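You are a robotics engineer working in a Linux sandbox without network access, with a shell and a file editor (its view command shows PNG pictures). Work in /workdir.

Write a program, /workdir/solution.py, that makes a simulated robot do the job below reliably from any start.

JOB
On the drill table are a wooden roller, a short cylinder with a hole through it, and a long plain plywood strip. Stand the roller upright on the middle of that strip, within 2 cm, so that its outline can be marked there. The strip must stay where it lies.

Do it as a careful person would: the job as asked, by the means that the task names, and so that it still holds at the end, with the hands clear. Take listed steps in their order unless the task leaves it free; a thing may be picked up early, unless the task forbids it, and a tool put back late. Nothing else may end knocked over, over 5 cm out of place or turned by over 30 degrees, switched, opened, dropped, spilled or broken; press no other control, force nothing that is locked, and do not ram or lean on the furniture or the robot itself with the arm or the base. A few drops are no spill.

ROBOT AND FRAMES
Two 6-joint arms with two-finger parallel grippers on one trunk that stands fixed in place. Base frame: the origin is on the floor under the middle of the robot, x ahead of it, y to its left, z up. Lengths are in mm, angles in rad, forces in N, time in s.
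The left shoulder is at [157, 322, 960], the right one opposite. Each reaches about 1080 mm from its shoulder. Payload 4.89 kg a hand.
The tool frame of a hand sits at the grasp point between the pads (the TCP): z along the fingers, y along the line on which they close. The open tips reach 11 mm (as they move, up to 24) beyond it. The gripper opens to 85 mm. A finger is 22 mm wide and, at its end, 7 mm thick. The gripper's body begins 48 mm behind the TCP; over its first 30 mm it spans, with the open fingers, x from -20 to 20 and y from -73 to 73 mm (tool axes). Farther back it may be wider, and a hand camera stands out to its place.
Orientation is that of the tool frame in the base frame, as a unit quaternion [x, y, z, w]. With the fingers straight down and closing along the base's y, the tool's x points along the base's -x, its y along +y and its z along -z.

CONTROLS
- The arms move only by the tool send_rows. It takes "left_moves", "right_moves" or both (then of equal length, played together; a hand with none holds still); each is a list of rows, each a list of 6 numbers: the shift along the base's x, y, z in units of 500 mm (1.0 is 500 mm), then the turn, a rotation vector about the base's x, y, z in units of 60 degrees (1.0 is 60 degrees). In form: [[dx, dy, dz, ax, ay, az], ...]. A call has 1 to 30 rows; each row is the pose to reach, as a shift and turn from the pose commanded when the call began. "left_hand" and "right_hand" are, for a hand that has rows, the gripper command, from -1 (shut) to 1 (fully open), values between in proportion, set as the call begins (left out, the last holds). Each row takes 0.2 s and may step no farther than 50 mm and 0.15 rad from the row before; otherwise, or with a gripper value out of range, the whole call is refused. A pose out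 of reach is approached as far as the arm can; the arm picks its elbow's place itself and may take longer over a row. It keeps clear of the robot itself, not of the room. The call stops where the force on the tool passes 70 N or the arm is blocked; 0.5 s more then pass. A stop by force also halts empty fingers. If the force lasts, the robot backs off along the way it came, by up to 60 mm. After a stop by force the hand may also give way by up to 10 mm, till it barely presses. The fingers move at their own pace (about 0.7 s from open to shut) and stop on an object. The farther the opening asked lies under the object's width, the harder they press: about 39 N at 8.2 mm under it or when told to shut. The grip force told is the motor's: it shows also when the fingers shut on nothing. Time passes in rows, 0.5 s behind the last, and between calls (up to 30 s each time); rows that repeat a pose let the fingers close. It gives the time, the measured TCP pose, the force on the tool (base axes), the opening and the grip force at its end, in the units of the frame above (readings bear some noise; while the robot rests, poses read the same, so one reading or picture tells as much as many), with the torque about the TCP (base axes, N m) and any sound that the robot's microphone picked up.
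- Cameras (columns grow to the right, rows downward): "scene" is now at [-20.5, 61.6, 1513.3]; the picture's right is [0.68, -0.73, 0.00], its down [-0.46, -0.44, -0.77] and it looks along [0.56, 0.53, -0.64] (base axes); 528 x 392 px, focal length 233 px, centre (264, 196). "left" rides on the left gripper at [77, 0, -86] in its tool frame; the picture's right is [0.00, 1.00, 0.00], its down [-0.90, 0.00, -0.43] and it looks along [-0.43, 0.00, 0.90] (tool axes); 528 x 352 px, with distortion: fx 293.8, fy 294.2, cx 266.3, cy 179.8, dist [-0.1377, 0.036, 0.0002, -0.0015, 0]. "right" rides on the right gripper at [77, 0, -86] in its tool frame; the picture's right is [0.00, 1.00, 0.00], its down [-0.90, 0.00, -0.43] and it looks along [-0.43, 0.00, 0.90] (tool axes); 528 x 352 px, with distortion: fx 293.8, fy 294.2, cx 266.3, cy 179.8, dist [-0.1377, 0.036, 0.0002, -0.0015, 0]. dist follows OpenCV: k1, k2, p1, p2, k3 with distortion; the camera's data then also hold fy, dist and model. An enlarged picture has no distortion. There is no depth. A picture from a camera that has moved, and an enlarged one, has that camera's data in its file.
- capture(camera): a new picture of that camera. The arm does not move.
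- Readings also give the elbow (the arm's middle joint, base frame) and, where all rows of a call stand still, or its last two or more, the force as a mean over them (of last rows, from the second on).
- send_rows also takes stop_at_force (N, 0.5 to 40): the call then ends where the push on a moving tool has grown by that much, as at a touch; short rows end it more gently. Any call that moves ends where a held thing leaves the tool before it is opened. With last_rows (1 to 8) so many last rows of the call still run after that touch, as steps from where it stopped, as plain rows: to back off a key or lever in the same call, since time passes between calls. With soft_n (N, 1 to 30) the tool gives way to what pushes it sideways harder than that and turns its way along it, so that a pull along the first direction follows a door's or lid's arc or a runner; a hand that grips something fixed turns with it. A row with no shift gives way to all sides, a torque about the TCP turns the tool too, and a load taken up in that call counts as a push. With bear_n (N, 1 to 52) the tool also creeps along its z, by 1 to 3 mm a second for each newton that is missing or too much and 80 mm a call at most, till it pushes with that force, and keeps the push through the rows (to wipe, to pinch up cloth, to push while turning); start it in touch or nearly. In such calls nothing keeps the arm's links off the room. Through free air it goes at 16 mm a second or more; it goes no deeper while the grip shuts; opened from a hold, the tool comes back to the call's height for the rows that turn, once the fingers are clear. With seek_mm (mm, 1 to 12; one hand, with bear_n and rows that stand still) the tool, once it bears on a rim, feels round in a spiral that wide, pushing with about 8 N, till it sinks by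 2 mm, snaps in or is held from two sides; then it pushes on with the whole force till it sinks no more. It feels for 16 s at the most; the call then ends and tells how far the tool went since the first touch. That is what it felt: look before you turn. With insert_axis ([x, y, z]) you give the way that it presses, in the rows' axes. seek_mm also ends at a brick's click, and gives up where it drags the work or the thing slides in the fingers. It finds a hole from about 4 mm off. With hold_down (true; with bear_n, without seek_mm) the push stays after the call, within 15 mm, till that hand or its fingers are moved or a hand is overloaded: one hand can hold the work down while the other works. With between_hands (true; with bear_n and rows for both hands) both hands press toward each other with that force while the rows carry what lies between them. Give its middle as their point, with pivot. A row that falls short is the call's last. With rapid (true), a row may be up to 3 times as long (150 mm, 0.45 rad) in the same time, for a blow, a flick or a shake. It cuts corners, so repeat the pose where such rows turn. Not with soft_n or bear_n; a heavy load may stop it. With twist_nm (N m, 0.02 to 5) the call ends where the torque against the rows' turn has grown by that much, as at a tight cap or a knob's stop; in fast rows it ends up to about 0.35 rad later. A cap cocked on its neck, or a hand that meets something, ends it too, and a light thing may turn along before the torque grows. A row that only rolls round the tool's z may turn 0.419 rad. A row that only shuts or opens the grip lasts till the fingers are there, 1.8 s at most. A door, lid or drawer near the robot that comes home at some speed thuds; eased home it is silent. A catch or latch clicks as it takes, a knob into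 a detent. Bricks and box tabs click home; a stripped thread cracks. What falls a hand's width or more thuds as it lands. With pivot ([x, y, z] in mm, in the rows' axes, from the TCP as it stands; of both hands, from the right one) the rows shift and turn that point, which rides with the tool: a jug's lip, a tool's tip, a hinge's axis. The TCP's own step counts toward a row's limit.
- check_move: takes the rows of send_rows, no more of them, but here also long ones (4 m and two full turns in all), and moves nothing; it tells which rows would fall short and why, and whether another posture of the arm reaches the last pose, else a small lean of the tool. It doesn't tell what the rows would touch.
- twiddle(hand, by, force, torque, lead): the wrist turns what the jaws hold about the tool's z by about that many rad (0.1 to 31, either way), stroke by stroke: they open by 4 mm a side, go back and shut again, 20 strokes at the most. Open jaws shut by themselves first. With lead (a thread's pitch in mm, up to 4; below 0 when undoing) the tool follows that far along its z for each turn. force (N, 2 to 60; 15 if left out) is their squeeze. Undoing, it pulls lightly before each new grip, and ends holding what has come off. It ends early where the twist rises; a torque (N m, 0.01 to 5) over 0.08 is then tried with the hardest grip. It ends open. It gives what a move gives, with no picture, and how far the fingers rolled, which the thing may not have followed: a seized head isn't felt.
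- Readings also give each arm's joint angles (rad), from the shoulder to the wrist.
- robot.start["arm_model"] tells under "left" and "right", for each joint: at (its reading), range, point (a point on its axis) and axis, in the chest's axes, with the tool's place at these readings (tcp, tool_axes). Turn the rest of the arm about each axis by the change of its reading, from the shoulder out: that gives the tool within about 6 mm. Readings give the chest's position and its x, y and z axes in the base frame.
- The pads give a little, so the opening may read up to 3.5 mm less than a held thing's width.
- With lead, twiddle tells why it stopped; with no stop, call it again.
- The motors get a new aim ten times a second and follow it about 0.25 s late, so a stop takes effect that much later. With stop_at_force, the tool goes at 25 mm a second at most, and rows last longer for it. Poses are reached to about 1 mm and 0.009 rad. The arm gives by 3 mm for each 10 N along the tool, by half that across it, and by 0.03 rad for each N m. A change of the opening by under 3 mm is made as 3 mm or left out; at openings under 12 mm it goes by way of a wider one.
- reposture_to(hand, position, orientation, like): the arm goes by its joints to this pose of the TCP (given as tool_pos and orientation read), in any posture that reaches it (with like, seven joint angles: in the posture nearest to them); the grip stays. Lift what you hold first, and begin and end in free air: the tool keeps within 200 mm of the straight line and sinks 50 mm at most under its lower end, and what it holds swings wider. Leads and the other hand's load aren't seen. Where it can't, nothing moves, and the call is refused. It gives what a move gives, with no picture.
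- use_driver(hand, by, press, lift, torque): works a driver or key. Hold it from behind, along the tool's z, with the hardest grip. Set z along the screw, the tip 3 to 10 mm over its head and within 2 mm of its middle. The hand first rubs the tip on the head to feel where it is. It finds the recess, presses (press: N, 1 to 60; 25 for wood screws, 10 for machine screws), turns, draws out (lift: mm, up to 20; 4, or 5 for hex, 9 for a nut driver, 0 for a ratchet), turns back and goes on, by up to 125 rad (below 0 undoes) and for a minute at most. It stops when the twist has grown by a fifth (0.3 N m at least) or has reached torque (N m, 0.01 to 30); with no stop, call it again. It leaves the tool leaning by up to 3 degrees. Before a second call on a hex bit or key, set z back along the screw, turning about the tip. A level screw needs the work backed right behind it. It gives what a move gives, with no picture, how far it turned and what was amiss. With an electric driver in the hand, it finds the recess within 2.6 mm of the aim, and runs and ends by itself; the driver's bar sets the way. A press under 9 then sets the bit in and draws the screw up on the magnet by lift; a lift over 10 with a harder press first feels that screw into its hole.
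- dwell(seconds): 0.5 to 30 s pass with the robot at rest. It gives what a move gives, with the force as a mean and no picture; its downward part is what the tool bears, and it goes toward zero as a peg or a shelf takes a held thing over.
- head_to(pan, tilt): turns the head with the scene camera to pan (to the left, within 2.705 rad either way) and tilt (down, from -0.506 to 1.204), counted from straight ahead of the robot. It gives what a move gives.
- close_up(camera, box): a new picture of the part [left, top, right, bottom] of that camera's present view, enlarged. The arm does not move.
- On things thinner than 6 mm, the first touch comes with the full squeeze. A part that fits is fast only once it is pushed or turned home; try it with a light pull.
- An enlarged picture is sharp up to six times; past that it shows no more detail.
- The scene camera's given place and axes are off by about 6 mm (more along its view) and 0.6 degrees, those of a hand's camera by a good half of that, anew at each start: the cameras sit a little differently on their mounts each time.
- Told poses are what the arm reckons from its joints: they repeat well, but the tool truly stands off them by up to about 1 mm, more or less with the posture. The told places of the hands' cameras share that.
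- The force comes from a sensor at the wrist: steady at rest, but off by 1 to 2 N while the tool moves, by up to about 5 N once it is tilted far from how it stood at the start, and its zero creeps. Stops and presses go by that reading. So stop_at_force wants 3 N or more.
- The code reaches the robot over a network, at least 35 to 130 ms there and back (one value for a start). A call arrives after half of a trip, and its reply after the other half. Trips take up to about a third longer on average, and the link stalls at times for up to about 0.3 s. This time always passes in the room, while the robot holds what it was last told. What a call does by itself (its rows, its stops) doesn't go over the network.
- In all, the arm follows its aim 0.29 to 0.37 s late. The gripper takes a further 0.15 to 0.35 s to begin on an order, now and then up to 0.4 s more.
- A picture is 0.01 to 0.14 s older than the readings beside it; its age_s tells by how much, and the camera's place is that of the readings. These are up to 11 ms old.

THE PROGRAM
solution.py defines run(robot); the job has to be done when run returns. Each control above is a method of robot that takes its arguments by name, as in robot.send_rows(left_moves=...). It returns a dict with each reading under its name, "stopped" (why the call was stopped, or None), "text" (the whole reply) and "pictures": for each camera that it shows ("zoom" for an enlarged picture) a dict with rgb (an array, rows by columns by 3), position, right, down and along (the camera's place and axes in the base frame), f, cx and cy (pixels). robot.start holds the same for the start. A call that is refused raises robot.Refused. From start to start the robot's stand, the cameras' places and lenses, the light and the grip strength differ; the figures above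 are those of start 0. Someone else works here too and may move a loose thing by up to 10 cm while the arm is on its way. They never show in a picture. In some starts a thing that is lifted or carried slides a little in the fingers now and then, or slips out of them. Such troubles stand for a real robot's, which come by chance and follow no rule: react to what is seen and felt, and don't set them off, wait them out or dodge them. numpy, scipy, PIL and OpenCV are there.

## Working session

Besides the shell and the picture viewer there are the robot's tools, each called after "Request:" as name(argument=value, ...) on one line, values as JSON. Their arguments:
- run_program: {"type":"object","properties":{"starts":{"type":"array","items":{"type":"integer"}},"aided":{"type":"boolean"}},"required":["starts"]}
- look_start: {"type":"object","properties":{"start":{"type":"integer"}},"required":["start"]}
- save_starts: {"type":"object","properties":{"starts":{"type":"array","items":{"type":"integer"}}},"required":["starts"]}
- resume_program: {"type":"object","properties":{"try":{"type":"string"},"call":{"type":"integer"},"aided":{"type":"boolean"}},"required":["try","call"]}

Start 0 reads:
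time: 0.0
left_tool_pos: [365.2, 533.8, 1100.5]
left_orientation: [0.0, 1.0, 0.0, 0.0]
left_wrist_force: [0.0, 0.0, 0.0]
left_torque: [0.0, 0.0, 0.0]
left_width: 85.2
left_finger_force: 0.1
left_joint angles: [-0.782, -0.476, 0.0, 2.035, 1.559, 1.571, -0.782]
left_elbow: [-74.1, 278.1, 1337.9]
right_tool_pos: [472.4, 40.1, 1104.6]
right_orientation: [0.002, 1.0, -0.001, 0.0]
right_wrist_force: [0.0, 0.0, 0.0]
right_torque: [0.0, 0.0, 0.0]
right_width: 85.2
right_finger_force: 0.1
right_joint angles: [0.621, 0.267, 0.0, 1.363, 1.628, 1.571, 0.625]
right_elbow: [147.1, -349.0, 1370.1]
chest position: [-0.0, -0.0, 960.0]
chest axes: [[1.0, -0.0002, 0.0], [0.0002, 1.0, 0.0], [0.0, 0.0, 1.0]]
head pan, tilt: [0.754, 0.689]
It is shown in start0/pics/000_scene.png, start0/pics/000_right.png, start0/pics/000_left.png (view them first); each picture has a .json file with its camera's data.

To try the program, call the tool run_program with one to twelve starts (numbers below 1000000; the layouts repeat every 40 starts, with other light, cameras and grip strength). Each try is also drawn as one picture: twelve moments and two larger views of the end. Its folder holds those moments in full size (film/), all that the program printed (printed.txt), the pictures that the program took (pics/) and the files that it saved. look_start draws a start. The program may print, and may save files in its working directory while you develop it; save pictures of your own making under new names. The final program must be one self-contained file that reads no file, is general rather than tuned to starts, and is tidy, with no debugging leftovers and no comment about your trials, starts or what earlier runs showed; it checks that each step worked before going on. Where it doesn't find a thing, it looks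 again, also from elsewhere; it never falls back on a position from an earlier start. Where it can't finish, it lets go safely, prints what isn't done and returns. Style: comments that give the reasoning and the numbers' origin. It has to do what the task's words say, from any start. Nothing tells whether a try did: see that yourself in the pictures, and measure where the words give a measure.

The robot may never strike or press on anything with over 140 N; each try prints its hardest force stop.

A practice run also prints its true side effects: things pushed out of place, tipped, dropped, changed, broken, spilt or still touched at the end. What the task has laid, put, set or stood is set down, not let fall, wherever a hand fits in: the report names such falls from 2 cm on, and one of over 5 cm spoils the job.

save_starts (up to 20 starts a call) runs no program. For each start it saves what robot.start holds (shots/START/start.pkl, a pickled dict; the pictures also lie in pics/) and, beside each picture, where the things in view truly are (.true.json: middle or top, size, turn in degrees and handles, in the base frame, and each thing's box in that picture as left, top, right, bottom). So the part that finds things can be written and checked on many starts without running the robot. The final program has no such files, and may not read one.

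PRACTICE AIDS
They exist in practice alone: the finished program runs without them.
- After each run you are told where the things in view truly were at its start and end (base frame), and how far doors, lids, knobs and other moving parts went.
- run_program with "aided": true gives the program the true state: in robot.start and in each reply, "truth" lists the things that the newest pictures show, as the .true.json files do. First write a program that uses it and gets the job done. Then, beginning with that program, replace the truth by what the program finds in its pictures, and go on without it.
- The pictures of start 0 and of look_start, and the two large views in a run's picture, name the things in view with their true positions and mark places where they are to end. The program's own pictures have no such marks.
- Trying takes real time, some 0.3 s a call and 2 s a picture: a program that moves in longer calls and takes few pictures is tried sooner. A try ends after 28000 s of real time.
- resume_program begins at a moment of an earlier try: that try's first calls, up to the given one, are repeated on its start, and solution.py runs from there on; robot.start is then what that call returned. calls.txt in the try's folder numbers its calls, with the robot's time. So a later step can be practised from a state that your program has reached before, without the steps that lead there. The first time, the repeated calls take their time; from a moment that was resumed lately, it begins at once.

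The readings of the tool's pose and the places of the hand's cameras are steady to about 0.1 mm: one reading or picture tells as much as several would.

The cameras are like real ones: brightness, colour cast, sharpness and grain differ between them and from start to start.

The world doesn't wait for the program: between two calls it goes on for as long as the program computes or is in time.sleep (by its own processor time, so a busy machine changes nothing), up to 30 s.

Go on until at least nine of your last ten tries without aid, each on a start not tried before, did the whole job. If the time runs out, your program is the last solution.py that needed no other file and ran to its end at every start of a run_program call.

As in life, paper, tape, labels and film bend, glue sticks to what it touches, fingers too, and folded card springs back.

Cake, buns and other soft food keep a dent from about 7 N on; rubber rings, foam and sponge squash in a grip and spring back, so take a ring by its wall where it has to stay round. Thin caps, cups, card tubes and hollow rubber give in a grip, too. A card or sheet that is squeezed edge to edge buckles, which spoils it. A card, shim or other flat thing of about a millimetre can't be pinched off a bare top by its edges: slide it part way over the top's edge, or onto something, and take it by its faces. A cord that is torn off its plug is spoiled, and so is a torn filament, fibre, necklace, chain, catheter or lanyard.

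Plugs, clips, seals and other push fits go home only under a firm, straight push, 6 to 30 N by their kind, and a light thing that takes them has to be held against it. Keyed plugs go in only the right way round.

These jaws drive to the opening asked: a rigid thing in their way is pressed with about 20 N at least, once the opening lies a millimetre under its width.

```bash
cd /workdir; ls -laR . | head -50; cat start0/pics/*.json; nproc; python3 -c "import numpy, scipy, cv2, PIL; print(numpy.__version__, scipy.__version__, cv2.__version__, PIL.__version__)"; python3 --version
```

```text
.:
total 16
drwxr-xr-x  4 agent agent 4096 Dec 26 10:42 .
drwxr-xr-x 22 root  root  4096 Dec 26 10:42 ..
drwxr-xr-x  2 agent agent 4096 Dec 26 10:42 pics
drwxr-xr-x  3 agent agent 4096 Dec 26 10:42 start0

./pics:
total 8
drwxr-xr-x 2 agent agent 4096 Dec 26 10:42 .
drwxr-xr-x 4 agent agent 4096 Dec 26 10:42 ..

./start0:
total 12
drwxr-xr-x 3 agent agent 4096 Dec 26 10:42 .
drwxr-xr-x 4 agent agent 4096 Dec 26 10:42 ..
drwxr-xr-x 2 agent agent 4096 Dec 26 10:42 pics

./start0/pics:
total 840
drwxr-xr-x 2 agent agent   4096 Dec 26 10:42 .
drwxr-xr-x 3 agent agent   4096 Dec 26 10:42 ..
-rw-r--r-- 1 agent agent    272 Jan  1  1970 000_left.json
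-rw-r--r-- 1 agent agent 268476 Jan  1  1970 000_left.png
-rw-r--r-- 1 agent agent    271 Jan  1  1970 000_right.json
-rw-r--r-- 1 agent agent 253562 Jan  1  1970 000_right.png
-rw-r--r-- 1 agent agent    195 Jan  1  1970 000_scene.json
-rw-r--r-- 1 agent agent 313276 Jan  1  1970 000_scene.png
{"position": [288.3, 534.2, 1186.4], "right": [-0.0002, 1.0, 0.0011], "down": [0.9019, -0.0003, 0.4319], "along": [0.4319, 0.0011, -0.9019], "f": 293.8, "cx": 266.3, "cy": 179.8, "fy": 294.2, "dist": [-0.1377, 0.036, 0.0002, -0.0015, 0], "model": "radial", "age_s": 0.029}{"position": [395.6, 39.7, 1189.7], "right": [0.003, 1.0, -0.0006], "down": [0.9022, -0.0024, 0.4313], "along": [0.4313, -0.0018, -0.9022], "f": 293.8, "cx": 266.3, "cy": 179.8, "fy": 294.2, "dist": [-0.1377, 0.036, 0.0002, -0.0015, 0], "model": "radial", "age_s": 0.023}{"position": [-20.5, 61.6, 1513.3], "right": [0.6848, -0.7288, 0.0], "down": [-0.4634, -0.4355, -0.7717], "along": [0.5624, 0.5285, -0.6359], "f": 233.0, "cx": 264.0, "cy": 196.0, "age_s": 0.039}2
2.3.5 1.16.1 4.12.0 12.3.0
Python 3.13.15
```

View /workdir/start0/pics/000_scene.png

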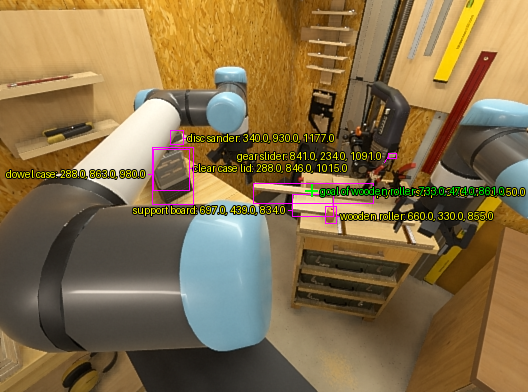

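View /workdir/start0/pics/000_right.png

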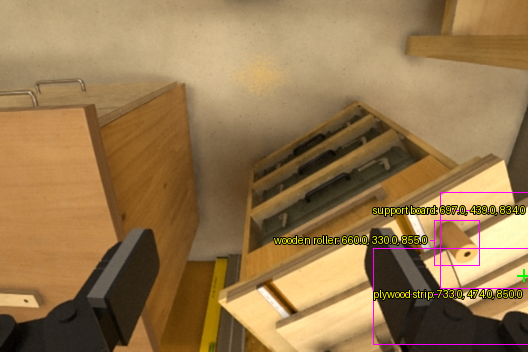

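View /workdir/start0/pics/000_left.png

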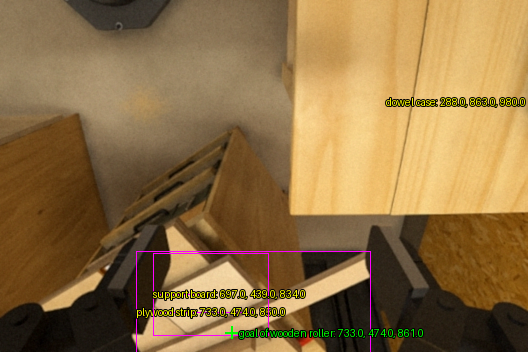

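Request:
save_starts(starts=[0,1,2,3,4,5,6,7,8,9,10,11,12,13,14,15,16,17,18,19])

```text
shots/0: start.pkl, pics/000_scene.true.json, pics/000_right.true.json, pics/000_left.true.json
shots/1: start.pkl, pics/000_scene.true.json, pics/000_right.true.json, pics/000_left.true.json
shots/2: start.pkl, pics/000_scene.true.json, pics/000_right.true.json, pics/000_left.true.json
shots/3: start.pkl, pics/000_scene.true.json, pics/000_right.true.json, pics/000_left.true.json
shots/4: start.pkl, pics/000_scene.true.json, pics/000_right.true.json, pics/000_left.true.json
shots/5: start.pkl, pics/000_scene.true.json, pics/000_right.true.json, pics/000_left.true.json
shots/6: start.pkl, pics/000_scene.true.json, pics/000_right.true.json, pics/000_left.true.json
shots/7: start.pkl, pics/000_scene.true.json, pics/000_right.true.json, pics/000_left.true.json
shots/8: start.pkl, pics/000_scene.true.json, pics/000_right.true.json, pics/000_left.true.json
shots/9: start.pkl, pics/000_scene.true.json, pics/000_right.true.json, pics/000_left.true.json
shots/10: start.pkl, pics/000_scene.true.json, pics/000_right.true.json, pics/000_left.true.json
shots/11: start.pkl, pics/000_scene.true.json, pics/000_right.true.json, pics/000_left.true.json
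shots/12: start.pkl, pics/000_scene.true.json, pics/000_right.true.json, pics/000_left.true.json
shots/13: start.pkl, pics/000_scene.true.json, pics/000_right.true.json, pics/000_left.true.json
shots/14: start.pkl, pics/000_scene.true.json, pics/000_right.true.json, pics/000_left.true.json
shots/15: start.pkl, pics/000_scene.true.json, pics/000_right.true.json, pics/000_left.true.json
shots/16: start.pkl, pics/000_scene.true.json, pics/000_right.true.json, pics/000_left.true.json
shots/17: start.pkl, pics/000_scene.true.json, pics/000_right.true.json, pics/000_left.true.json
shots/18: start.pkl, pics/000_scene.true.json, pics/000_right.true.json, pics/000_left.true.json
shots/19: start.pkl, pics/000_scene.true.json, pics/000_right.true.json, pics/000_left.true.json
```

```bash
cd /workdir; ls shots/0 shots/0/pics; cat shots/0/pics/*.true.json; python3 -c "
import pickle
d=pickle.load(open('shots/0/start.pkl','rb'))
for k,v in d.items():
    if k=='pictures':
        for c,p in v.items(): print(c,{a:(b.shape if a=='rgb' else b) for a,b in p.items()})
    else: print(k,repr(v))
"
```

```text
shots/0:
pics
start.pkl

shots/0/pics:
000_left.json
000_left.png
000_left.true.json
000_right.json
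000_right.png
000_right.true.json
000_scene.json
000_scene.png
000_scene.true.json
{"time_s": 0.0, "things": [{"name": "wooden roller", "centre": [660.0, 330.0, 855.0], "size": [35.0, 35.0, 60.0], "yaw": -90.0, "tilt": 0, "foot_top_z": [825.0, 885.0]}, {"name": "plywood strip", "centre": [733.0, 474.0, 850.0], "size": [533.0, 38.0, 15.0], "yaw": -57.0, "tilt": 0, "foot_top_z": [843.0, 858.0], "box": [136, 251, 370, 370]}, {"name": "clear case lid", "centre": [288.0, 846.0, 1015.0], "handles": [[224.0, 852.0, 1020.0]], "moves": "turns", "axis": [0.0, 0.0, 1.0], "pivot": [352.0, 866.0, 1010.0], "now": 0.0, "shut_open": [0.0, 120.0]}, {"name": "dowel case", "centre": [288.0, 863.0, 980.0], "size": [54.0, 128.0, 200.0], "yaw": -90.0, "tilt": 0, "foot_top_z": [880.0, 1080.0], "box": [529, 86, 540, 118]}, {"name": "disc sander", "centre": [340.0, 930.0, 1177.0], "size": [120.0, 108.0, 174.0], "yaw": -90.0, "tilt": 0, "foot_top_z": [1090.0, 1264.0]}, {"name": "gear slider", "centre": [841.0, 234.0, 1091.0], "handles": [[840.0, 231.0, 1091.0]], "moves": "slides", "axis": [0.0, 0.0, 1.0], "now": -0.0, "shut_open": [0.0, 22.0]}, {"name": "support board", "centre": [697.0, 439.0, 834.0], "size": [171.0, 137.0, 18.0], "yaw": -57.0, "tilt": 0, "foot_top_z": [825.0, 843.0], "box": [153, 253, 268, 335]}]}{"time_s": 0.0, "things": [{"name": "wooden roller", "centre": [660.0, 330.0, 855.0], "size": [35.0, 35.0, 60.0], "yaw": -90.0, "tilt": 0, "foot_top_z": [825.0, 885.0], "box": [434, 220, 479, 265]}, {"name": "plywood strip", "centre": [733.0, 474.0, 850.0], "size": [533.0, 38.0, 15.0], "yaw": -57.0, "tilt": 0, "foot_top_z": [843.0, 858.0], "box": [373, 248, 540, 344]}, {"name": "clear case lid", "centre": [288.0, 846.0, 1015.0], "handles": [[224.0, 852.0, 1020.0]], "moves": "turns", "axis":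 [0.0, 0.0, 1.0], "pivot": [352.0, 866.0, 1010.0], "now": 0.0, "shut_open": [0.0, 120.0]}, {"name": "dowel case", "centre": [288.0, 863.0, 980.0], "size": [54.0, 128.0, 200.0], "yaw": -90.0, "tilt": 0, "foot_top_z": [880.0, 1080.0]}, {"name": "disc sander", "centre": [340.0, 930.0, 1177.0], "size": [120.0, 108.0, 174.0], "yaw": -90.0, "tilt": 0, "foot_top_z": [1090.0, 1264.0]}, {"name": "gear slider", "centre": [841.0, 234.0, 1091.0], "handles": [[840.0, 231.0, 1091.0]], "moves": "slides", "axis": [0.0, 0.0, 1.0], "now": -0.0, "shut_open": [0.0, 22.0]}, {"name": "support board", "centre": [697.0, 439.0, 834.0], "size": [171.0, 137.0, 18.0], "yaw": -57.0, "tilt": 0, "foot_top_z": [825.0, 843.0], "box": [440, 192, 541, 288]}]}{"time_s": 0.0, "things": [{"name": "wooden roller", "centre": [660.0, 330.0, 855.0], "size": [35.0, 35.0, 60.0], "yaw": -90.0, "tilt": 0, "foot_top_z": [825.0, 885.0], "box": [325, 206, 336, 223]}, {"name": "plywood strip", "centre": [733.0, 474.0, 850.0], "size": [533.0, 38.0, 15.0], "yaw": -57.0, "tilt": 0, "foot_top_z": [843.0, 858.0], "box": [253, 183, 373, 203]}, {"name": "clear case lid", "centre": [288.0, 846.0, 1015.0], "handles": [[224.0, 852.0, 1020.0]], "moves": "turns", "axis": [0.0, 0.0, 1.0], "pivot": [352.0, 866.0, 1010.0], "now": 0.0, "shut_open": [0.0, 120.0], "box": [153, 149, 189, 190]}, {"name": "dowel case", "centre": [288.0, 863.0, 980.0], "size": [54.0, 128.0, 200.0], "yaw": -90.0, "tilt": 0, "foot_top_z": [880.0, 1080.0], "box": [152, 147, 193, 204]}, {"name": "disc sander", "centre": [340.0, 930.0, 1177.0], "size": [120.0, 108.0, 174.0], "yaw": -90.0, "tilt": 0, "foot_top_z": [1090.0, 1264.0], "box": [170, 130, 183, 144]}, {"name": "gear slider", "centre": [841.0, 234.0, 1091.0], "handles": [[840.0, 231.0, 1091.0]], "moves":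 "slides", "axis": [0.0, 0.0, 1.0], "now": -0.0, "shut_open": [0.0, 22.0], "box": [388, 153, 396, 158]}, {"name": "support board", "centre": [697.0, 439.0, 834.0], "size": [171.0, 137.0, 18.0], "yaw": -57.0, "tilt": 0, "foot_top_z": [825.0, 843.0], "box": [292, 194, 333, 216]}]}stopped None
text 'time: 0.0\nleft_tool_pos: [365.2, 533.8, 1100.5]\nleft_orientation: [0.0, 1.0, 0.0, 0.0]\nleft_wrist_force: [0.0, 0.0, 0.0]\nleft_torque: [0.0, 0.0, 0.0]\nleft_width: 85.2\nleft_finger_force: 0.1\nleft_joint angles: [-0.782, -0.476, 0.0, 2.035, 1.559, 1.571, -0.782]\nleft_elbow: [-74.1, 278.1, 1337.9]\nright_tool_pos: [472.4, 40.1, 1104.6]\nright_orientation: [0.002, 1.0, -0.001, 0.0]\nright_wrist_force: [0.0, 0.0, 0.0]\nright_torque: [0.0, 0.0, 0.0]\nright_width: 85.2\nright_finger_force: 0.1\nright_joint angles: [0.621, 0.267, 0.0, 1.363, 1.628, 1.571, 0.625]\nright_elbow: [147.1, -349.0, 1370.1]\nchest position: [-0.0, -0.0, 960.0]\nchest axes: [[1.0, -0.0002, 0.0], [0.0002, 1.0, 0.0], [0.0, 0.0, 1.0]]\nhead pan, tilt: [0.754, 0.689]'
time 0.0
left_tool_pos [365.2, 533.8, 1100.5]
left_orientation [0.0, 1.0, 0.0, 0.0]
left_wrist_force [0.0, 0.0, 0.0]
left_torque [0.0, 0.0, 0.0]
left_width 85.2
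left_finger_force 0.1
left_joint angles [-0.782, -0.476, 0.0, 2.035, 1.559, 1.571, -0.782]
left_elbow [-74.1, 278.1, 1337.9]
right_tool_pos [472.4, 40.1, 1104.6]
right_orientation [0.002, 1.0, -0.001, 0.0]
right_wrist_force [0.0, 0.0, 0.0]
right_torque [0.0, 0.0, 0.0]
right_width 85.2
right_finger_force 0.1
right_joint angles [0.621, 0.267, 0.0, 1.363, 1.628, 1.571, 0.625]
right_elbow [147.1, -349.0, 1370.1]
chest position [-0.0, -0.0, 960.0]
chest axes [[1.0, -0.0002, 0.0], [0.0002, 1.0, 0.0], [0.0, 0.0, 1.0]]
head pan, tilt [0.754, 0.689]
scene {'position': array([ -20.5,   61.6, 1513.3]), 'right': array([ 0.6848, -0.7288,  0.    ]), 'down': array([-0.4634, -0.4355, -0.7717]), 'along': array([ 0.5624,  0.5285, -0.6359]), 'f': 233.0, 'cx': 264.0, 'cy': 196.0, 'age_s': 0.039, 'rgb': (392, 528, 3)}
right {'position': array([ 395.6,   39.7, 1189.7]), 'right': array([ 3.e-03,  1.e+00, -6.e-04]), 'down': array([ 0.9022, -0.0024,  0.4313]), 'along': array([ 0.4313, -0.0018, -0.9022]), 'f': 293.8, 'cx': 266.3, 'cy': 179.8, 'fy': 294.2, 'dist': array([-0.1377,  0.036 ,  0.0002, -0.0015,  0.    ]), 'model': 'radial', 'age_s': 0.023, 'rgb': (352, 528, 3)}
left {'position': array([ 288.3,  534.2, 1186.4]), 'right': array([-2.0e-04,  1.0e+00,  1.1e-03]), 'down': array([ 9.019e-01, -3.000e-04,  4.319e-01]), 'along': array([ 0.4319,  0.0011, -0.9019]), 'f': 293.8, 'cx': 266.3, 'cy': 179.8, 'fy': 294.2, 'dist': array([-0.1377,  0.036 ,  0.0002, -0.0015,  0.    ]), 'model': 'radial', 'age_s': 0.029, 'rgb': (352, 528, 3)}
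arm_model {'left': {'at': [-0.78173, -0.47717, 0.0, 2.0354, 1.5584, 1.5708, -0.78191], 'range': [[-2.96706, 2.96706], [-1.65806, 1.95477], [0.0, 0.0], [0.03491, 2.86234], [-1.15192, 4.76475], [-2.96706, 2.96706], [-3.05433, 3.05433]], 'point': [[60.0, 420.0, 0.0], [157.2, 322.1, 0.0], [157.2, 322.1, 0.0], [-73.6, 277.5, 377.5], [204.6, 553.6, 382.5], [294.0, 463.5, 382.5], [365.0, 534.0, 282.5]], 'axis': [[0.0, 0.0, -1.0], [-0.7045, 0.7097, 0.0], [0.0, 0.0, 0.0], [-0.7045, 0.7097, 0.0], [0.7045, -0.7097, 0.0], [0.7097, 0.7045, 0.0003], [-0.0002, -0.0002, 1.0]], 'slides': [False, False, False, False, False, False, False], 'tcp': [365.1, 534.0, 140.5], 'tool_axes': [[-1.0, 0.0002, -0.0002], [0.0002, 1.0, 0.0002], [0.0002, 0.0002, -1.0]]}, 'right': {'at': [0.62186, 0.26721, 0.0, 1.36293, 1.62892, 1.57149, 0.625], 'range': [[-2.96706, 2.96706], [-1.65806, 1.95477], [0.0, 0.0], [0.03491, 2.86234], [-1.15192, 4.76475], [-2.96706, 2.96706], [-3.05433, 3.05433]], 'point': [[60.0, -420.0, 0.0], [-20.4, -307.8, 0.0], [-20.4, -307.8, 0.0], [147.1, -349.0, 409.9], [465.2, -121.0, 386.7], [391.2, -17.8, 386.7], [472.4, 40.4, 286.6]], 'axis': [[0.0, 0.0, 1.0], [-0.5826, 0.8128, 0.0], [0.0, 0.0, 0.0], [-0.5826, 0.8128, 0.0], [0.5826, -0.8128, 0.0], [-0.8128, -0.5826, 0.001], [-0.0004, -0.0012, -1.0]], 'slides': [False, False, False, False, False, False, False], 'tcp': [472.3, 40.2, 144.6], 'tool_axes': [[-1.0, 0.0031, 0.0004], [0.0031, 1.0, -0.0012], [-0.0004, -0.0012, -1.0]]}}
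```

```bash
cd /workdir; cat > tab.py <<'E'
import pickle,json,sys,glob,os
import numpy as np
for s in sorted(int(x) for x in os.listdir('shots')):
    d=pickle.load(open(f'shots/{s}/start.pkl','rb'))
    t={x['name']:x for x in json.load(open(f'shots/{s}/pics/000_scene.true.json'))['things']}
    print(s,'L',d['left_tool_pos'],d['left_orientation'],'R',d['right_tool_pos'],d['right_orientation'],d['head pan, tilt'],d['chest position'])
    for n in ['wooden roller','plywood strip','support board']:
        if n in t: print('    ',n,t[n]['centre'],t[n]['size'],t[n]['yaw'],t[n]['tilt'],t[n]['foot_top_z'],t[n].get('box'))
    print('    ',[(n,t[n]['centre']) for n in t if n not in ['wooden roller','plywood strip','support board']])
E
python3 tab.py
python3 -c "
from PIL import Image
import pickle
W=Image.new('RGB',(528*4,392*5))
for s in range(20):
    d=pickle.load(open(f'shots/{s}/start.pkl','rb'))
    W.paste(Image.fromarray(d['pictures']['scene']['rgb']),(528*(s%4),392*(s//4)))
W.save('pics/all_scene.png')
"
```

```text
0 L [365.2, 533.8, 1100.5] [0.0, 1.0, 0.0, 0.0] R [472.4, 40.1, 1104.6] [0.002, 1.0, -0.001, 0.0] [0.754, 0.689] [-0.0, -0.0, 960.0]
     wooden roller [660.0, 330.0, 855.0] [35.0, 35.0, 60.0] -90.0 0 [825.0, 885.0] [325, 206, 336, 223]
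     plywood strip [733.0, 474.0, 850.0] [533.0, 38.0, 15.0] -57.0 0 [843.0, 858.0] [253, 183, 373, 203]
     support board [697.0, 439.0, 834.0] [171.0, 137.0, 18.0] -57.0 0 [825.0, 843.0] [292, 194, 333, 216]
     [('clear case lid', [288.0, 846.0, 1015.0]), ('dowel case', [288.0, 863.0, 980.0]), ('disc sander', [340.0, 930.0, 1177.0]), ('gear slider', [841.0, 234.0, 1091.0])]
1 L [473.4, 17.6, 1106.2] [0.0, 1.0, 0.0, 0.0] R [554.9, -497.1, 1138.7] [-0.001, 1.0, 0.001, 0.0] [-0.239, 0.777] [-0.1, -0.1, 960.0]
     wooden roller [771.0, -304.0, 855.0] [35.0, 35.0, 60.0] -135.0 0 [825.0, 885.0] [280, 162, 289, 177]
     plywood strip [924.0, -254.0, 850.0] [533.0, 38.0, 15.0] -102.0 0 [843.0, 858.0] [217, 149, 320, 158]
     [('chuck sleeve', [872.0, -490.0, 990.0]), ('drill chuck', [872.0, -490.0, 981.0]), ('electric drill', [921.0, -478.0, 1120.0]), ('clamp trigger', [884.0, -617.0, 999.0]), ('drill bit', [872.0, -490.0, 920.0]), ('bar clamp', [895.0, -619.0, 898.0]), ('backing board', [823.0, -494.0, 834.0]), ('stop block', [858.0, -577.0, 863.0]), ('clamp jaw', [898.0, -620.0, 934.0])]
2 L [473.5, 23.8, 1139.0] [0.0, 1.0, 0.0, 0.001] R [596.7, -406.1, 1065.4] [0.0, 1.0, 0.0, 0.0] [-0.206, 0.702] [-0.0, -0.0, 960.0]
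     wooden roller [735.0, -269.0, 855.0] [35.0, 35.0, 60.0] -135.0 0 [825.0, 885.0] [282, 188, 291, 203]
     plywood strip [889.0, -218.0, 850.0] [533.0, 38.0, 15.0] -102.0 0 [843.0, 858.0] [211, 173, 324, 181]
     support board [839.0, -217.0, 834.0] [171.0, 137.0, 18.0] -102.0 0 [825.0, 843.0] [250, 180, 288, 197]
     [('chuck sleeve', [837.0, -454.0, 990.0]), ('drill chuck', [837.0, -454.0, 981.0]), ('drill bit', [837.0, -454.0, 920.0]), ('electric drill', [886.0, -442.0, 1120.0]), ('backing board', [788.0, -459.0, 834.0]), ('bar clamp', [860.0, -584.0, 898.0]), ('stop block', [823.0, -542.0, 863.0]), ('clamp jaw', [863.0, -584.0, 934.0]), ('drill fence', [903.0, -466.0, 852.0]), ('orange clamp lever', [975.0, -399.0, 1104.0]), ('drill carriage', [1028.0, -469.0, 1035.0])]
3 L [454.6, 540.5, 1067.2] [0.001, 1.0, 0.0, 0.0] R [471.5, 45.0, 1115.7] [0.001, 1.0, 0.0, 0.001] [0.374, 0.799] [0.0, 0.0, 960.0]
     wooden roller [660.0, 330.0, 855.0] [35.0, 35.0, 60.0] -90.0 0 [825.0, 885.0] [252, 172, 260, 186]
     plywood strip [733.0, 474.0, 850.0] [533.0, 38.0, 15.0] -57.0 0 [843.0, 858.0] [182, 155, 287, 175]
     support board [697.0, 439.0, 834.0] [171.0, 137.0, 18.0] -57.0 0 [825.0, 843.0] [222, 166, 256, 185]
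     [('disc sander', [340.0, 930.0, 1177.0])]
4 L [561.0, -2.9, 1084.2] [0.0, 1.0, 0.0, 0.0] R [549.3, -559.8, 1137.8] [0.001, 1.0, 0.001, 0.0] [-0.588, 0.569] [-0.0, 0.1, 959.9]
     wooden roller [771.0, -304.0, 855.0] [35.0, 35.0, 60.0] -135.0 0 [825.0, 885.0] [211, 220, 220, 235]
     plywood strip [924.0, -254.0, 850.0] [533.0, 38.0, 15.0] -102.0 0 [843.0, 858.0] [136, 201, 246, 232]
     [('chuck sleeve', [872.0, -490.0, 990.0]), ('drill chuck', [872.0, -490.0, 981.0]), ('clamp trigger', [884.0, -617.0, 999.0]), ('electric drill', [921.0, -478.0, 1120.0]), ('bar clamp', [895.0, -619.0, 898.0]), ('drill bit', [872.0, -490.0, 920.0]), ('clamp jaw', [898.0, -620.0, 934.0]), ('stop block', [858.0, -577.0, 863.0]), ('backing board', [823.0, -494.0, 834.0])]
5 L [554.9, 80.4, 1098.9] [0.0, 1.0, 0.0, 0.0] R [568.4, -543.5, 1156.8] [0.0, 1.0, 0.0, 0.0] [-0.175, 0.744] [-0.0, 0.1, 960.1]
     wooden roller [735.0, -269.0, 855.0] [35.0, 35.0, 60.0] -135.0 0 [825.0, 885.0] [290, 178, 300, 195]
     plywood strip [889.0, -218.0, 850.0] [533.0, 38.0, 15.0] -102.0 0 [843.0, 858.0] [214, 161, 336, 171]
     [('clamp trigger', [849.0, -581.0, 999.0]), ('chuck sleeve', [837.0, -454.0, 990.0]), ('drill chuck', [837.0, -454.0, 981.0]), ('electric drill', [886.0, -442.0, 1120.0]), ('bar clamp', [860.0, -584.0, 898.0]), ('drill bit', [837.0, -454.0, 920.0]), ('clamp jaw', [863.0, -584.0, 934.0]), ('stop block', [823.0, -542.0, 863.0]), ('backing board', [788.0, -459.0, 834.0]), ('clear case lid', [837.0, 359.0, 1015.0]), ('feed lever', [980.0, -542.0, 1098.0]), ('orange clamp lever', [975.0, -399.0, 1104.0]), ('dowel case', [849.0, 371.0, 980.0])]
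6 L [406.0, 581.7, 1125.6] [0.0, 1.0, -0.001, -0.001] R [468.3, 74.1, 1078.1] [0.001, 1.0, 0.0, -0.001] [0.339, 0.925] [-0.0, -0.0, 960.0]
     wooden roller [660.0, 330.0, 855.0] [35.0, 35.0, 60.0] -90.0 0 [825.0, 885.0] [247, 140, 256, 156]
     plywood strip [733.0, 474.0, 850.0] [533.0, 38.0, 15.0] -57.0 0 [843.0, 858.0] [169, 120, 284, 144]
     support board [697.0, 439.0, 834.0] [171.0, 137.0, 18.0] -57.0 0 [825.0, 843.0] [213, 133, 251, 155]
     [('disc sander', [340.0, 930.0, 1177.0]), ('dowel case', [288.0, 863.0, 980.0])]
7 L [467.9, 75.7, 1144.4] [0.0, 1.0, 0.0, 0.0] R [495.4, -520.3, 1102.7] [0.0, 1.0, 0.0, 0.0] [-0.581, 0.661] [0.0, -0.1, 959.9]
     wooden roller [771.0, -304.0, 855.0] [35.0, 35.0, 60.0] -135.0 0 [825.0, 885.0] [207, 196, 217, 212]
     plywood strip [924.0, -254.0, 850.0] [533.0, 38.0, 15.0] -102.0 0 [843.0, 858.0] [123, 175, 245, 208]
     [('bar clamp', [895.0, -619.0, 898.0]), ('clamp trigger', [884.0, -617.0, 999.0]), ('drill bit', [872.0, -490.0, 920.0]), ('backing board', [823.0, -494.0, 834.0]), ('electric drill', [921.0, -478.0, 1120.0]), ('stop block', [858.0, -577.0, 863.0]), ('clamp jaw', [898.0, -620.0, 934.0])]
8 L [470.7, 60.8, 1162.1] [0.0, 1.0, 0.0, 0.001] R [525.1, -380.8, 1090.5] [0.0, 1.0, 0.0, 0.001] [-0.176, 0.737] [-0.2, 0.0, 959.9]
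     wooden roller [735.0, -269.0, 855.0] [35.0, 35.0, 60.0] -135.0 0 [825.0, 885.0] [291, 178, 301, 196]
     plywood strip [889.0, -218.0, 850.0] [533.0, 38.0, 15.0] -102.0 0 [843.0, 858.0] [215, 162, 339, 171]
     support board [839.0, -217.0, 834.0] [171.0, 137.0, 18.0] -102.0 0 [825.0, 843.0] [255, 170, 298, 189]
     [('gear slider', [796.0, -465.0, 1091.0]), ('chuck sleeve', [837.0, -454.0, 990.0]), ('drill bit', [837.0, -454.0, 920.0]), ('electric drill', [886.0, -442.0, 1120.0]), ('backing board', [788.0, -459.0, 834.0]), ('bar clamp', [860.0, -584.0, 898.0]), ('stop block', [823.0, -542.0, 863.0]), ('clamp jaw', [863.0, -584.0, 934.0])]
9 L [385.2, 519.8, 1090.4] [0.0, 1.0, 0.0, 0.0] R [380.6, 75.5, 1081.0] [0.0, 1.0, 0.0, 0.0] [0.449, 0.593] [0.0, -0.2, 959.8]
     wooden roller [660.0, 330.0, 855.0] [35.0, 35.0, 60.0] -90.0 0 [825.0, 885.0] [268, 226, 277, 243]
     plywood strip [733.0, 474.0, 850.0] [533.0, 38.0, 15.0] -57.0 0 [843.0, 858.0] [189, 207, 308, 225]
     support board [697.0, 439.0, 834.0] [171.0, 137.0, 18.0] -57.0 0 [825.0, 843.0] [233, 218, 273, 240]
     [('clear case lid', [288.0, 846.0, 1015.0]), ('dowel case', [288.0, 863.0, 980.0]), ('disc sander', [340.0, 930.0, 1177.0])]
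10 L [558.0, 55.9, 1066.3] [0.0, 1.0, 0.0, 0.0] R [586.5, -502.7, 1124.9] [-0.001, 1.0, 0.0, 0.0] [-0.141, 0.864] [-0.0, 0.1, 960.1]
     wooden roller [771.0, -304.0, 855.0] [35.0, 35.0, 60.0] -135.0 0 [825.0, 885.0] [305, 136, 316, 153]
     plywood strip [924.0, -254.0, 850.0] [533.0, 38.0, 15.0] -102.0 0 [843.0, 858.0] [228, 119, 353, 131]
     [('gear slider', [831.0, -500.0, 1091.0]), ('chuck sleeve', [872.0, -490.0, 990.0]), ('drill chuck', [872.0, -490.0, 981.0]), ('electric drill', [921.0, -478.0, 1120.0]), ('clamp trigger', [884.0, -617.0, 999.0]), ('drill bit', [872.0, -490.0, 920.0]), ('bar clamp', [895.0, -619.0, 898.0]), ('backing board', [823.0, -494.0, 834.0]), ('clamp jaw', [898.0, -620.0, 934.0]), ('stop block', [858.0, -577.0, 863.0]), ('clear case lid', [872.0, 324.0, 1015.0]), ('orange clamp lever', [1011.0, -435.0, 1104.0]), ('drill fence', [939.0, -501.0, 852.0])]
11 L [467.2, 80.4, 1165.4] [0.0, 1.0, 0.0, 0.0] R [578.2, -490.5, 1068.8] [0.0, 1.0, 0.0, 0.0] [-0.335, 0.876] [0.0, 0.0, 960.0]
     wooden roller [735.0, -269.0, 855.0] [35.0, 35.0, 60.0] -135.0 0 [825.0, 885.0] [258, 145, 266, 161]
     plywood strip [889.0, -218.0, 850.0] [533.0, 38.0, 15.0] -102.0 0 [843.0, 858.0] [186, 129, 297, 145]
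     support board [839.0, -217.0, 834.0] [171.0, 137.0, 18.0] -102.0 0 [825.0, 843.0] [227, 139, 264, 158]
     [('drill chuck', [837.0, -454.0, 981.0]), ('clamp trigger', [849.0, -581.0, 999.0]), ('bar clamp', [860.0, -584.0, 898.0]), ('drill bit', [837.0, -454.0, 920.0]), ('electric drill', [886.0, -442.0, 1120.0]), ('backing board', [788.0, -459.0, 834.0]), ('stop block', [823.0, -542.0, 863.0]), ('clamp jaw', [863.0, -584.0, 934.0]), ('drill fence', [903.0, -466.0, 852.0]), ('orange clamp lever', [975.0, -399.0, 1104.0]), ('fence knob', [921.0, -608.0, 860.0])]
12 L [380.1, 583.2, 1097.3] [0.0, 1.0, 0.0, 0.0] R [473.0, 26.6, 1158.5] [0.0, 1.0, 0.0, 0.0] [0.745, 0.674] [-0.1, -0.2, 960.0]
     wooden roller [660.0, 330.0, 855.0] [35.0, 35.0, 60.0] -90.0 0 [825.0, 885.0] [321, 211, 332, 227]
     plywood strip [733.0, 474.0, 850.0] [533.0, 38.0, 15.0] -57.0 0 [843.0, 858.0] [269, 190, 367, 207]
     support board [697.0, 439.0, 834.0] [171.0, 137.0, 18.0] -57.0 0 [825.0, 843.0] [289, 199, 329, 220]
     [('clear case lid', [288.0, 846.0, 1015.0]), ('dowel case', [288.0, 863.0, 980.0]), ('disc sander', [340.0, 930.0, 1177.0])]
13 L [552.6, 92.7, 1121.3] [-0.001, 1.0, 0.0, -0.001] R [582.0, -500.2, 1119.2] [-0.001, 1.0, -0.001, 0.0] [-0.59, 0.579] [0.0, 0.1, 960.0]
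     wooden roller [771.0, -304.0, 855.0] [35.0, 35.0, 60.0] -135.0 0 [825.0, 885.0] [199, 221, 210, 239]
     plywood strip [924.0, -254.0, 850.0] [533.0, 38.0, 15.0] -102.0 0 [843.0, 858.0] [108, 198, 241, 235]
     [('chuck sleeve', [872.0, -490.0, 990.0]), ('drill chuck', [872.0, -490.0, 981.0]), ('electric drill', [921.0, -478.0, 1120.0]), ('clamp trigger', [884.0, -617.0, 999.0]), ('drill bit', [872.0, -490.0, 920.0]), ('bar clamp', [895.0, -619.0, 898.0]), ('backing board', [823.0, -494.0, 834.0]), ('stop block', [858.0, -577.0, 863.0]), ('clamp jaw', [898.0, -620.0, 934.0]), ('clear case lid', [872.0, 324.0, 1015.0]), ('orange clamp lever', [1011.0, -435.0, 1104.0]), ('drill fence', [939.0, -501.0, 852.0])]
14 L [556.0, 69.2, 1084.6] [-0.001, 1.0, 0.0, 0.0] R [572.5, -433.7, 1080.8] [0.0, 1.0, 0.0, 0.0] [-0.347, 0.557] [0.1, 0.1, 960.0]
     wooden roller [735.0, -269.0, 855.0] [35.0, 35.0, 60.0] -135.0 0 [825.0, 885.0] [256, 221, 263, 235]
     plywood strip [889.0, -218.0, 850.0] [533.0, 38.0, 15.0] -102.0 0 [843.0, 858.0] [194, 207, 290, 220]
     support board [839.0, -217.0, 834.0] [171.0, 137.0, 18.0] -102.0 0 [825.0, 843.0] [229, 215, 261, 232]
     [('chuck sleeve', [837.0, -454.0, 990.0]), ('drill chuck', [837.0, -454.0, 981.0]), ('drill bit', [837.0, -454.0, 920.0]), ('electric drill', [886.0, -442.0, 1120.0]), ('bar clamp', [860.0, -584.0, 898.0]), ('backing board', [788.0, -459.0, 834.0]), ('stop block', [823.0, -542.0, 863.0]), ('clamp jaw', [863.0, -584.0, 934.0]), ('drill fence', [903.0, -466.0, 852.0]), ('clear case lid', [837.0, 359.0, 1015.0]), ('fence knob', [921.0, -608.0, 860.0])]
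15 L [375.0, 526.4, 1093.0] [0.0, 1.0, 0.0, 0.0] R [559.2, 34.1, 1076.4] [0.0, 1.0, 0.0, 0.0] [0.375, 0.63] [-0.0, 0.2, 959.8]
     wooden roller [660.0, 330.0, 855.0] [35.0, 35.0, 60.0] -90.0 0 [825.0, 885.0] [249, 214, 257, 230]
     plywood strip [733.0, 474.0, 850.0] [533.0, 38.0, 15.0] -57.0 0 [843.0, 858.0] [170, 195, 287, 217]
     support board [697.0, 439.0, 834.0] [171.0, 137.0, 18.0] -57.0 0 [825.0, 843.0] [214, 206, 253, 229]
     [('clear case lid', [288.0, 846.0, 1015.0]), ('dowel pin', [288.0, 873.0, 1038.0]), ('dowel case', [288.0, 863.0, 980.0]), ('drill bit', [863.0, 270.0, 920.0]), ('backing board', [832.0, 233.0, 834.0]), ('disc sander', [340.0, 930.0, 1177.0]), ('bar clamp', [971.0, 195.0, 898.0]), ('electric drill', [889.0, 313.0, 1120.0]), ('clamp trigger', [961.0, 189.0, 999.0]), ('stop block', [915.0, 199.0, 863.0])]
16 L [474.0, -0.4, 1097.3] [0.0, 1.0, 0.0, 0.0] R [484.9, -426.9, 1085.5] [0.0, 1.0, 0.0, 0.0] [-0.49, 0.744] [0.0, -0.1, 959.9]
     wooden roller [771.0, -304.0, 855.0] [35.0, 35.0, 60.0] -135.0 0 [825.0, 885.0] [228, 174, 238, 190]
     plywood strip [924.0, -254.0, 850.0] [533.0, 38.0, 15.0] -102.0 0 [843.0, 858.0] [161, 155, 267, 179]
     [('drill bit', [872.0, -490.0, 920.0]), ('backing board', [823.0, -494.0, 834.0]), ('electric drill', [921.0, -478.0, 1120.0]), ('bar clamp', [895.0, -619.0, 898.0])]
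17 L [471.6, 48.6, 1117.5] [0.0, 1.0, 0.0, 0.0] R [448.0, -433.1, 1077.8] [-0.001, 1.0, -0.001, 0.0] [-0.038, 0.665] [0.0, -0.0, 960.0]
     wooden roller [735.0, -269.0, 855.0] [35.0, 35.0, 60.0] -135.0 0 [825.0, 885.0] [309, 205, 318, 219]
     plywood strip [889.0, -218.0, 850.0] [533.0, 38.0, 15.0] -102.0 0 [843.0, 858.0] [252, 186, 350, 202]
     [('backing board', [788.0, -459.0, 834.0]), ('drill bit', [837.0, -454.0, 920.0]), ('bar clamp', [860.0, -584.0, 898.0]), ('clamp trigger', [849.0, -581.0, 999.0]), ('electric drill', [886.0, -442.0, 1120.0]), ('stop block', [823.0, -542.0, 863.0])]
18 L [366.1, 496.8, 1163.5] [0.0, 1.0, 0.0, 0.001] R [382.4, 69.0, 1170.1] [0.0, 1.0, 0.0, 0.001] [0.557, 0.543] [-0.0, -0.2, 959.9]
     wooden roller [660.0, 330.0, 855.0] [35.0, 35.0, 60.0] -90.0 0 [825.0, 885.0] [286, 238, 295, 253]
     plywood strip [733.0, 474.0, 850.0] [533.0, 38.0, 15.0] -57.0 0 [843.0, 858.0] [218, 223, 323, 231]
     [('clear case lid', [288.0, 846.0, 1015.0]), ('disc sander', [340.0, 930.0, 1177.0]), ('dowel case', [288.0, 863.0, 980.0])]
19 L [470.6, 51.8, 1105.6] [0.001, 1.0, 0.0, 0.0] R [596.4, -440.6, 1116.6] [0.0, 1.0, -0.001, -0.001] [-0.328, 0.66] [-0.3, 0.0, 959.9]
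     wooden roller [771.0, -304.0, 855.0] [35.0, 35.0, 60.0] -135.0 0 [825.0, 885.0] [261, 192, 270, 208]
     plywood strip [924.0, -254.0, 850.0] [533.0, 38.0, 15.0] -102.0 0 [843.0, 858.0] [187, 176, 302, 190]
     support board [874.0, -253.0, 834.0] [171.0, 137.0, 18.0] -102.0 0 [825.0, 843.0] [228, 185, 267, 205]
     [('chuck sleeve', [872.0, -490.0, 990.0]), ('drill chuck', [872.0, -490.0, 981.0]), ('electric drill', [921.0, -478.0, 1120.0]), ('drill bit', [872.0, -490.0, 920.0]), ('clamp trigger', [884.0, -617.0, 999.0]), ('backing board', [823.0, -494.0, 834.0]), ('bar clamp', [895.0, -619.0, 898.0]), ('stop block', [858.0, -577.0, 863.0]), ('clamp jaw', [898.0, -620.0, 934.0]), ('orange clamp lever', [1011.0, -435.0, 1104.0]), ('drill fence', [939.0, -501.0, 852.0])]
```

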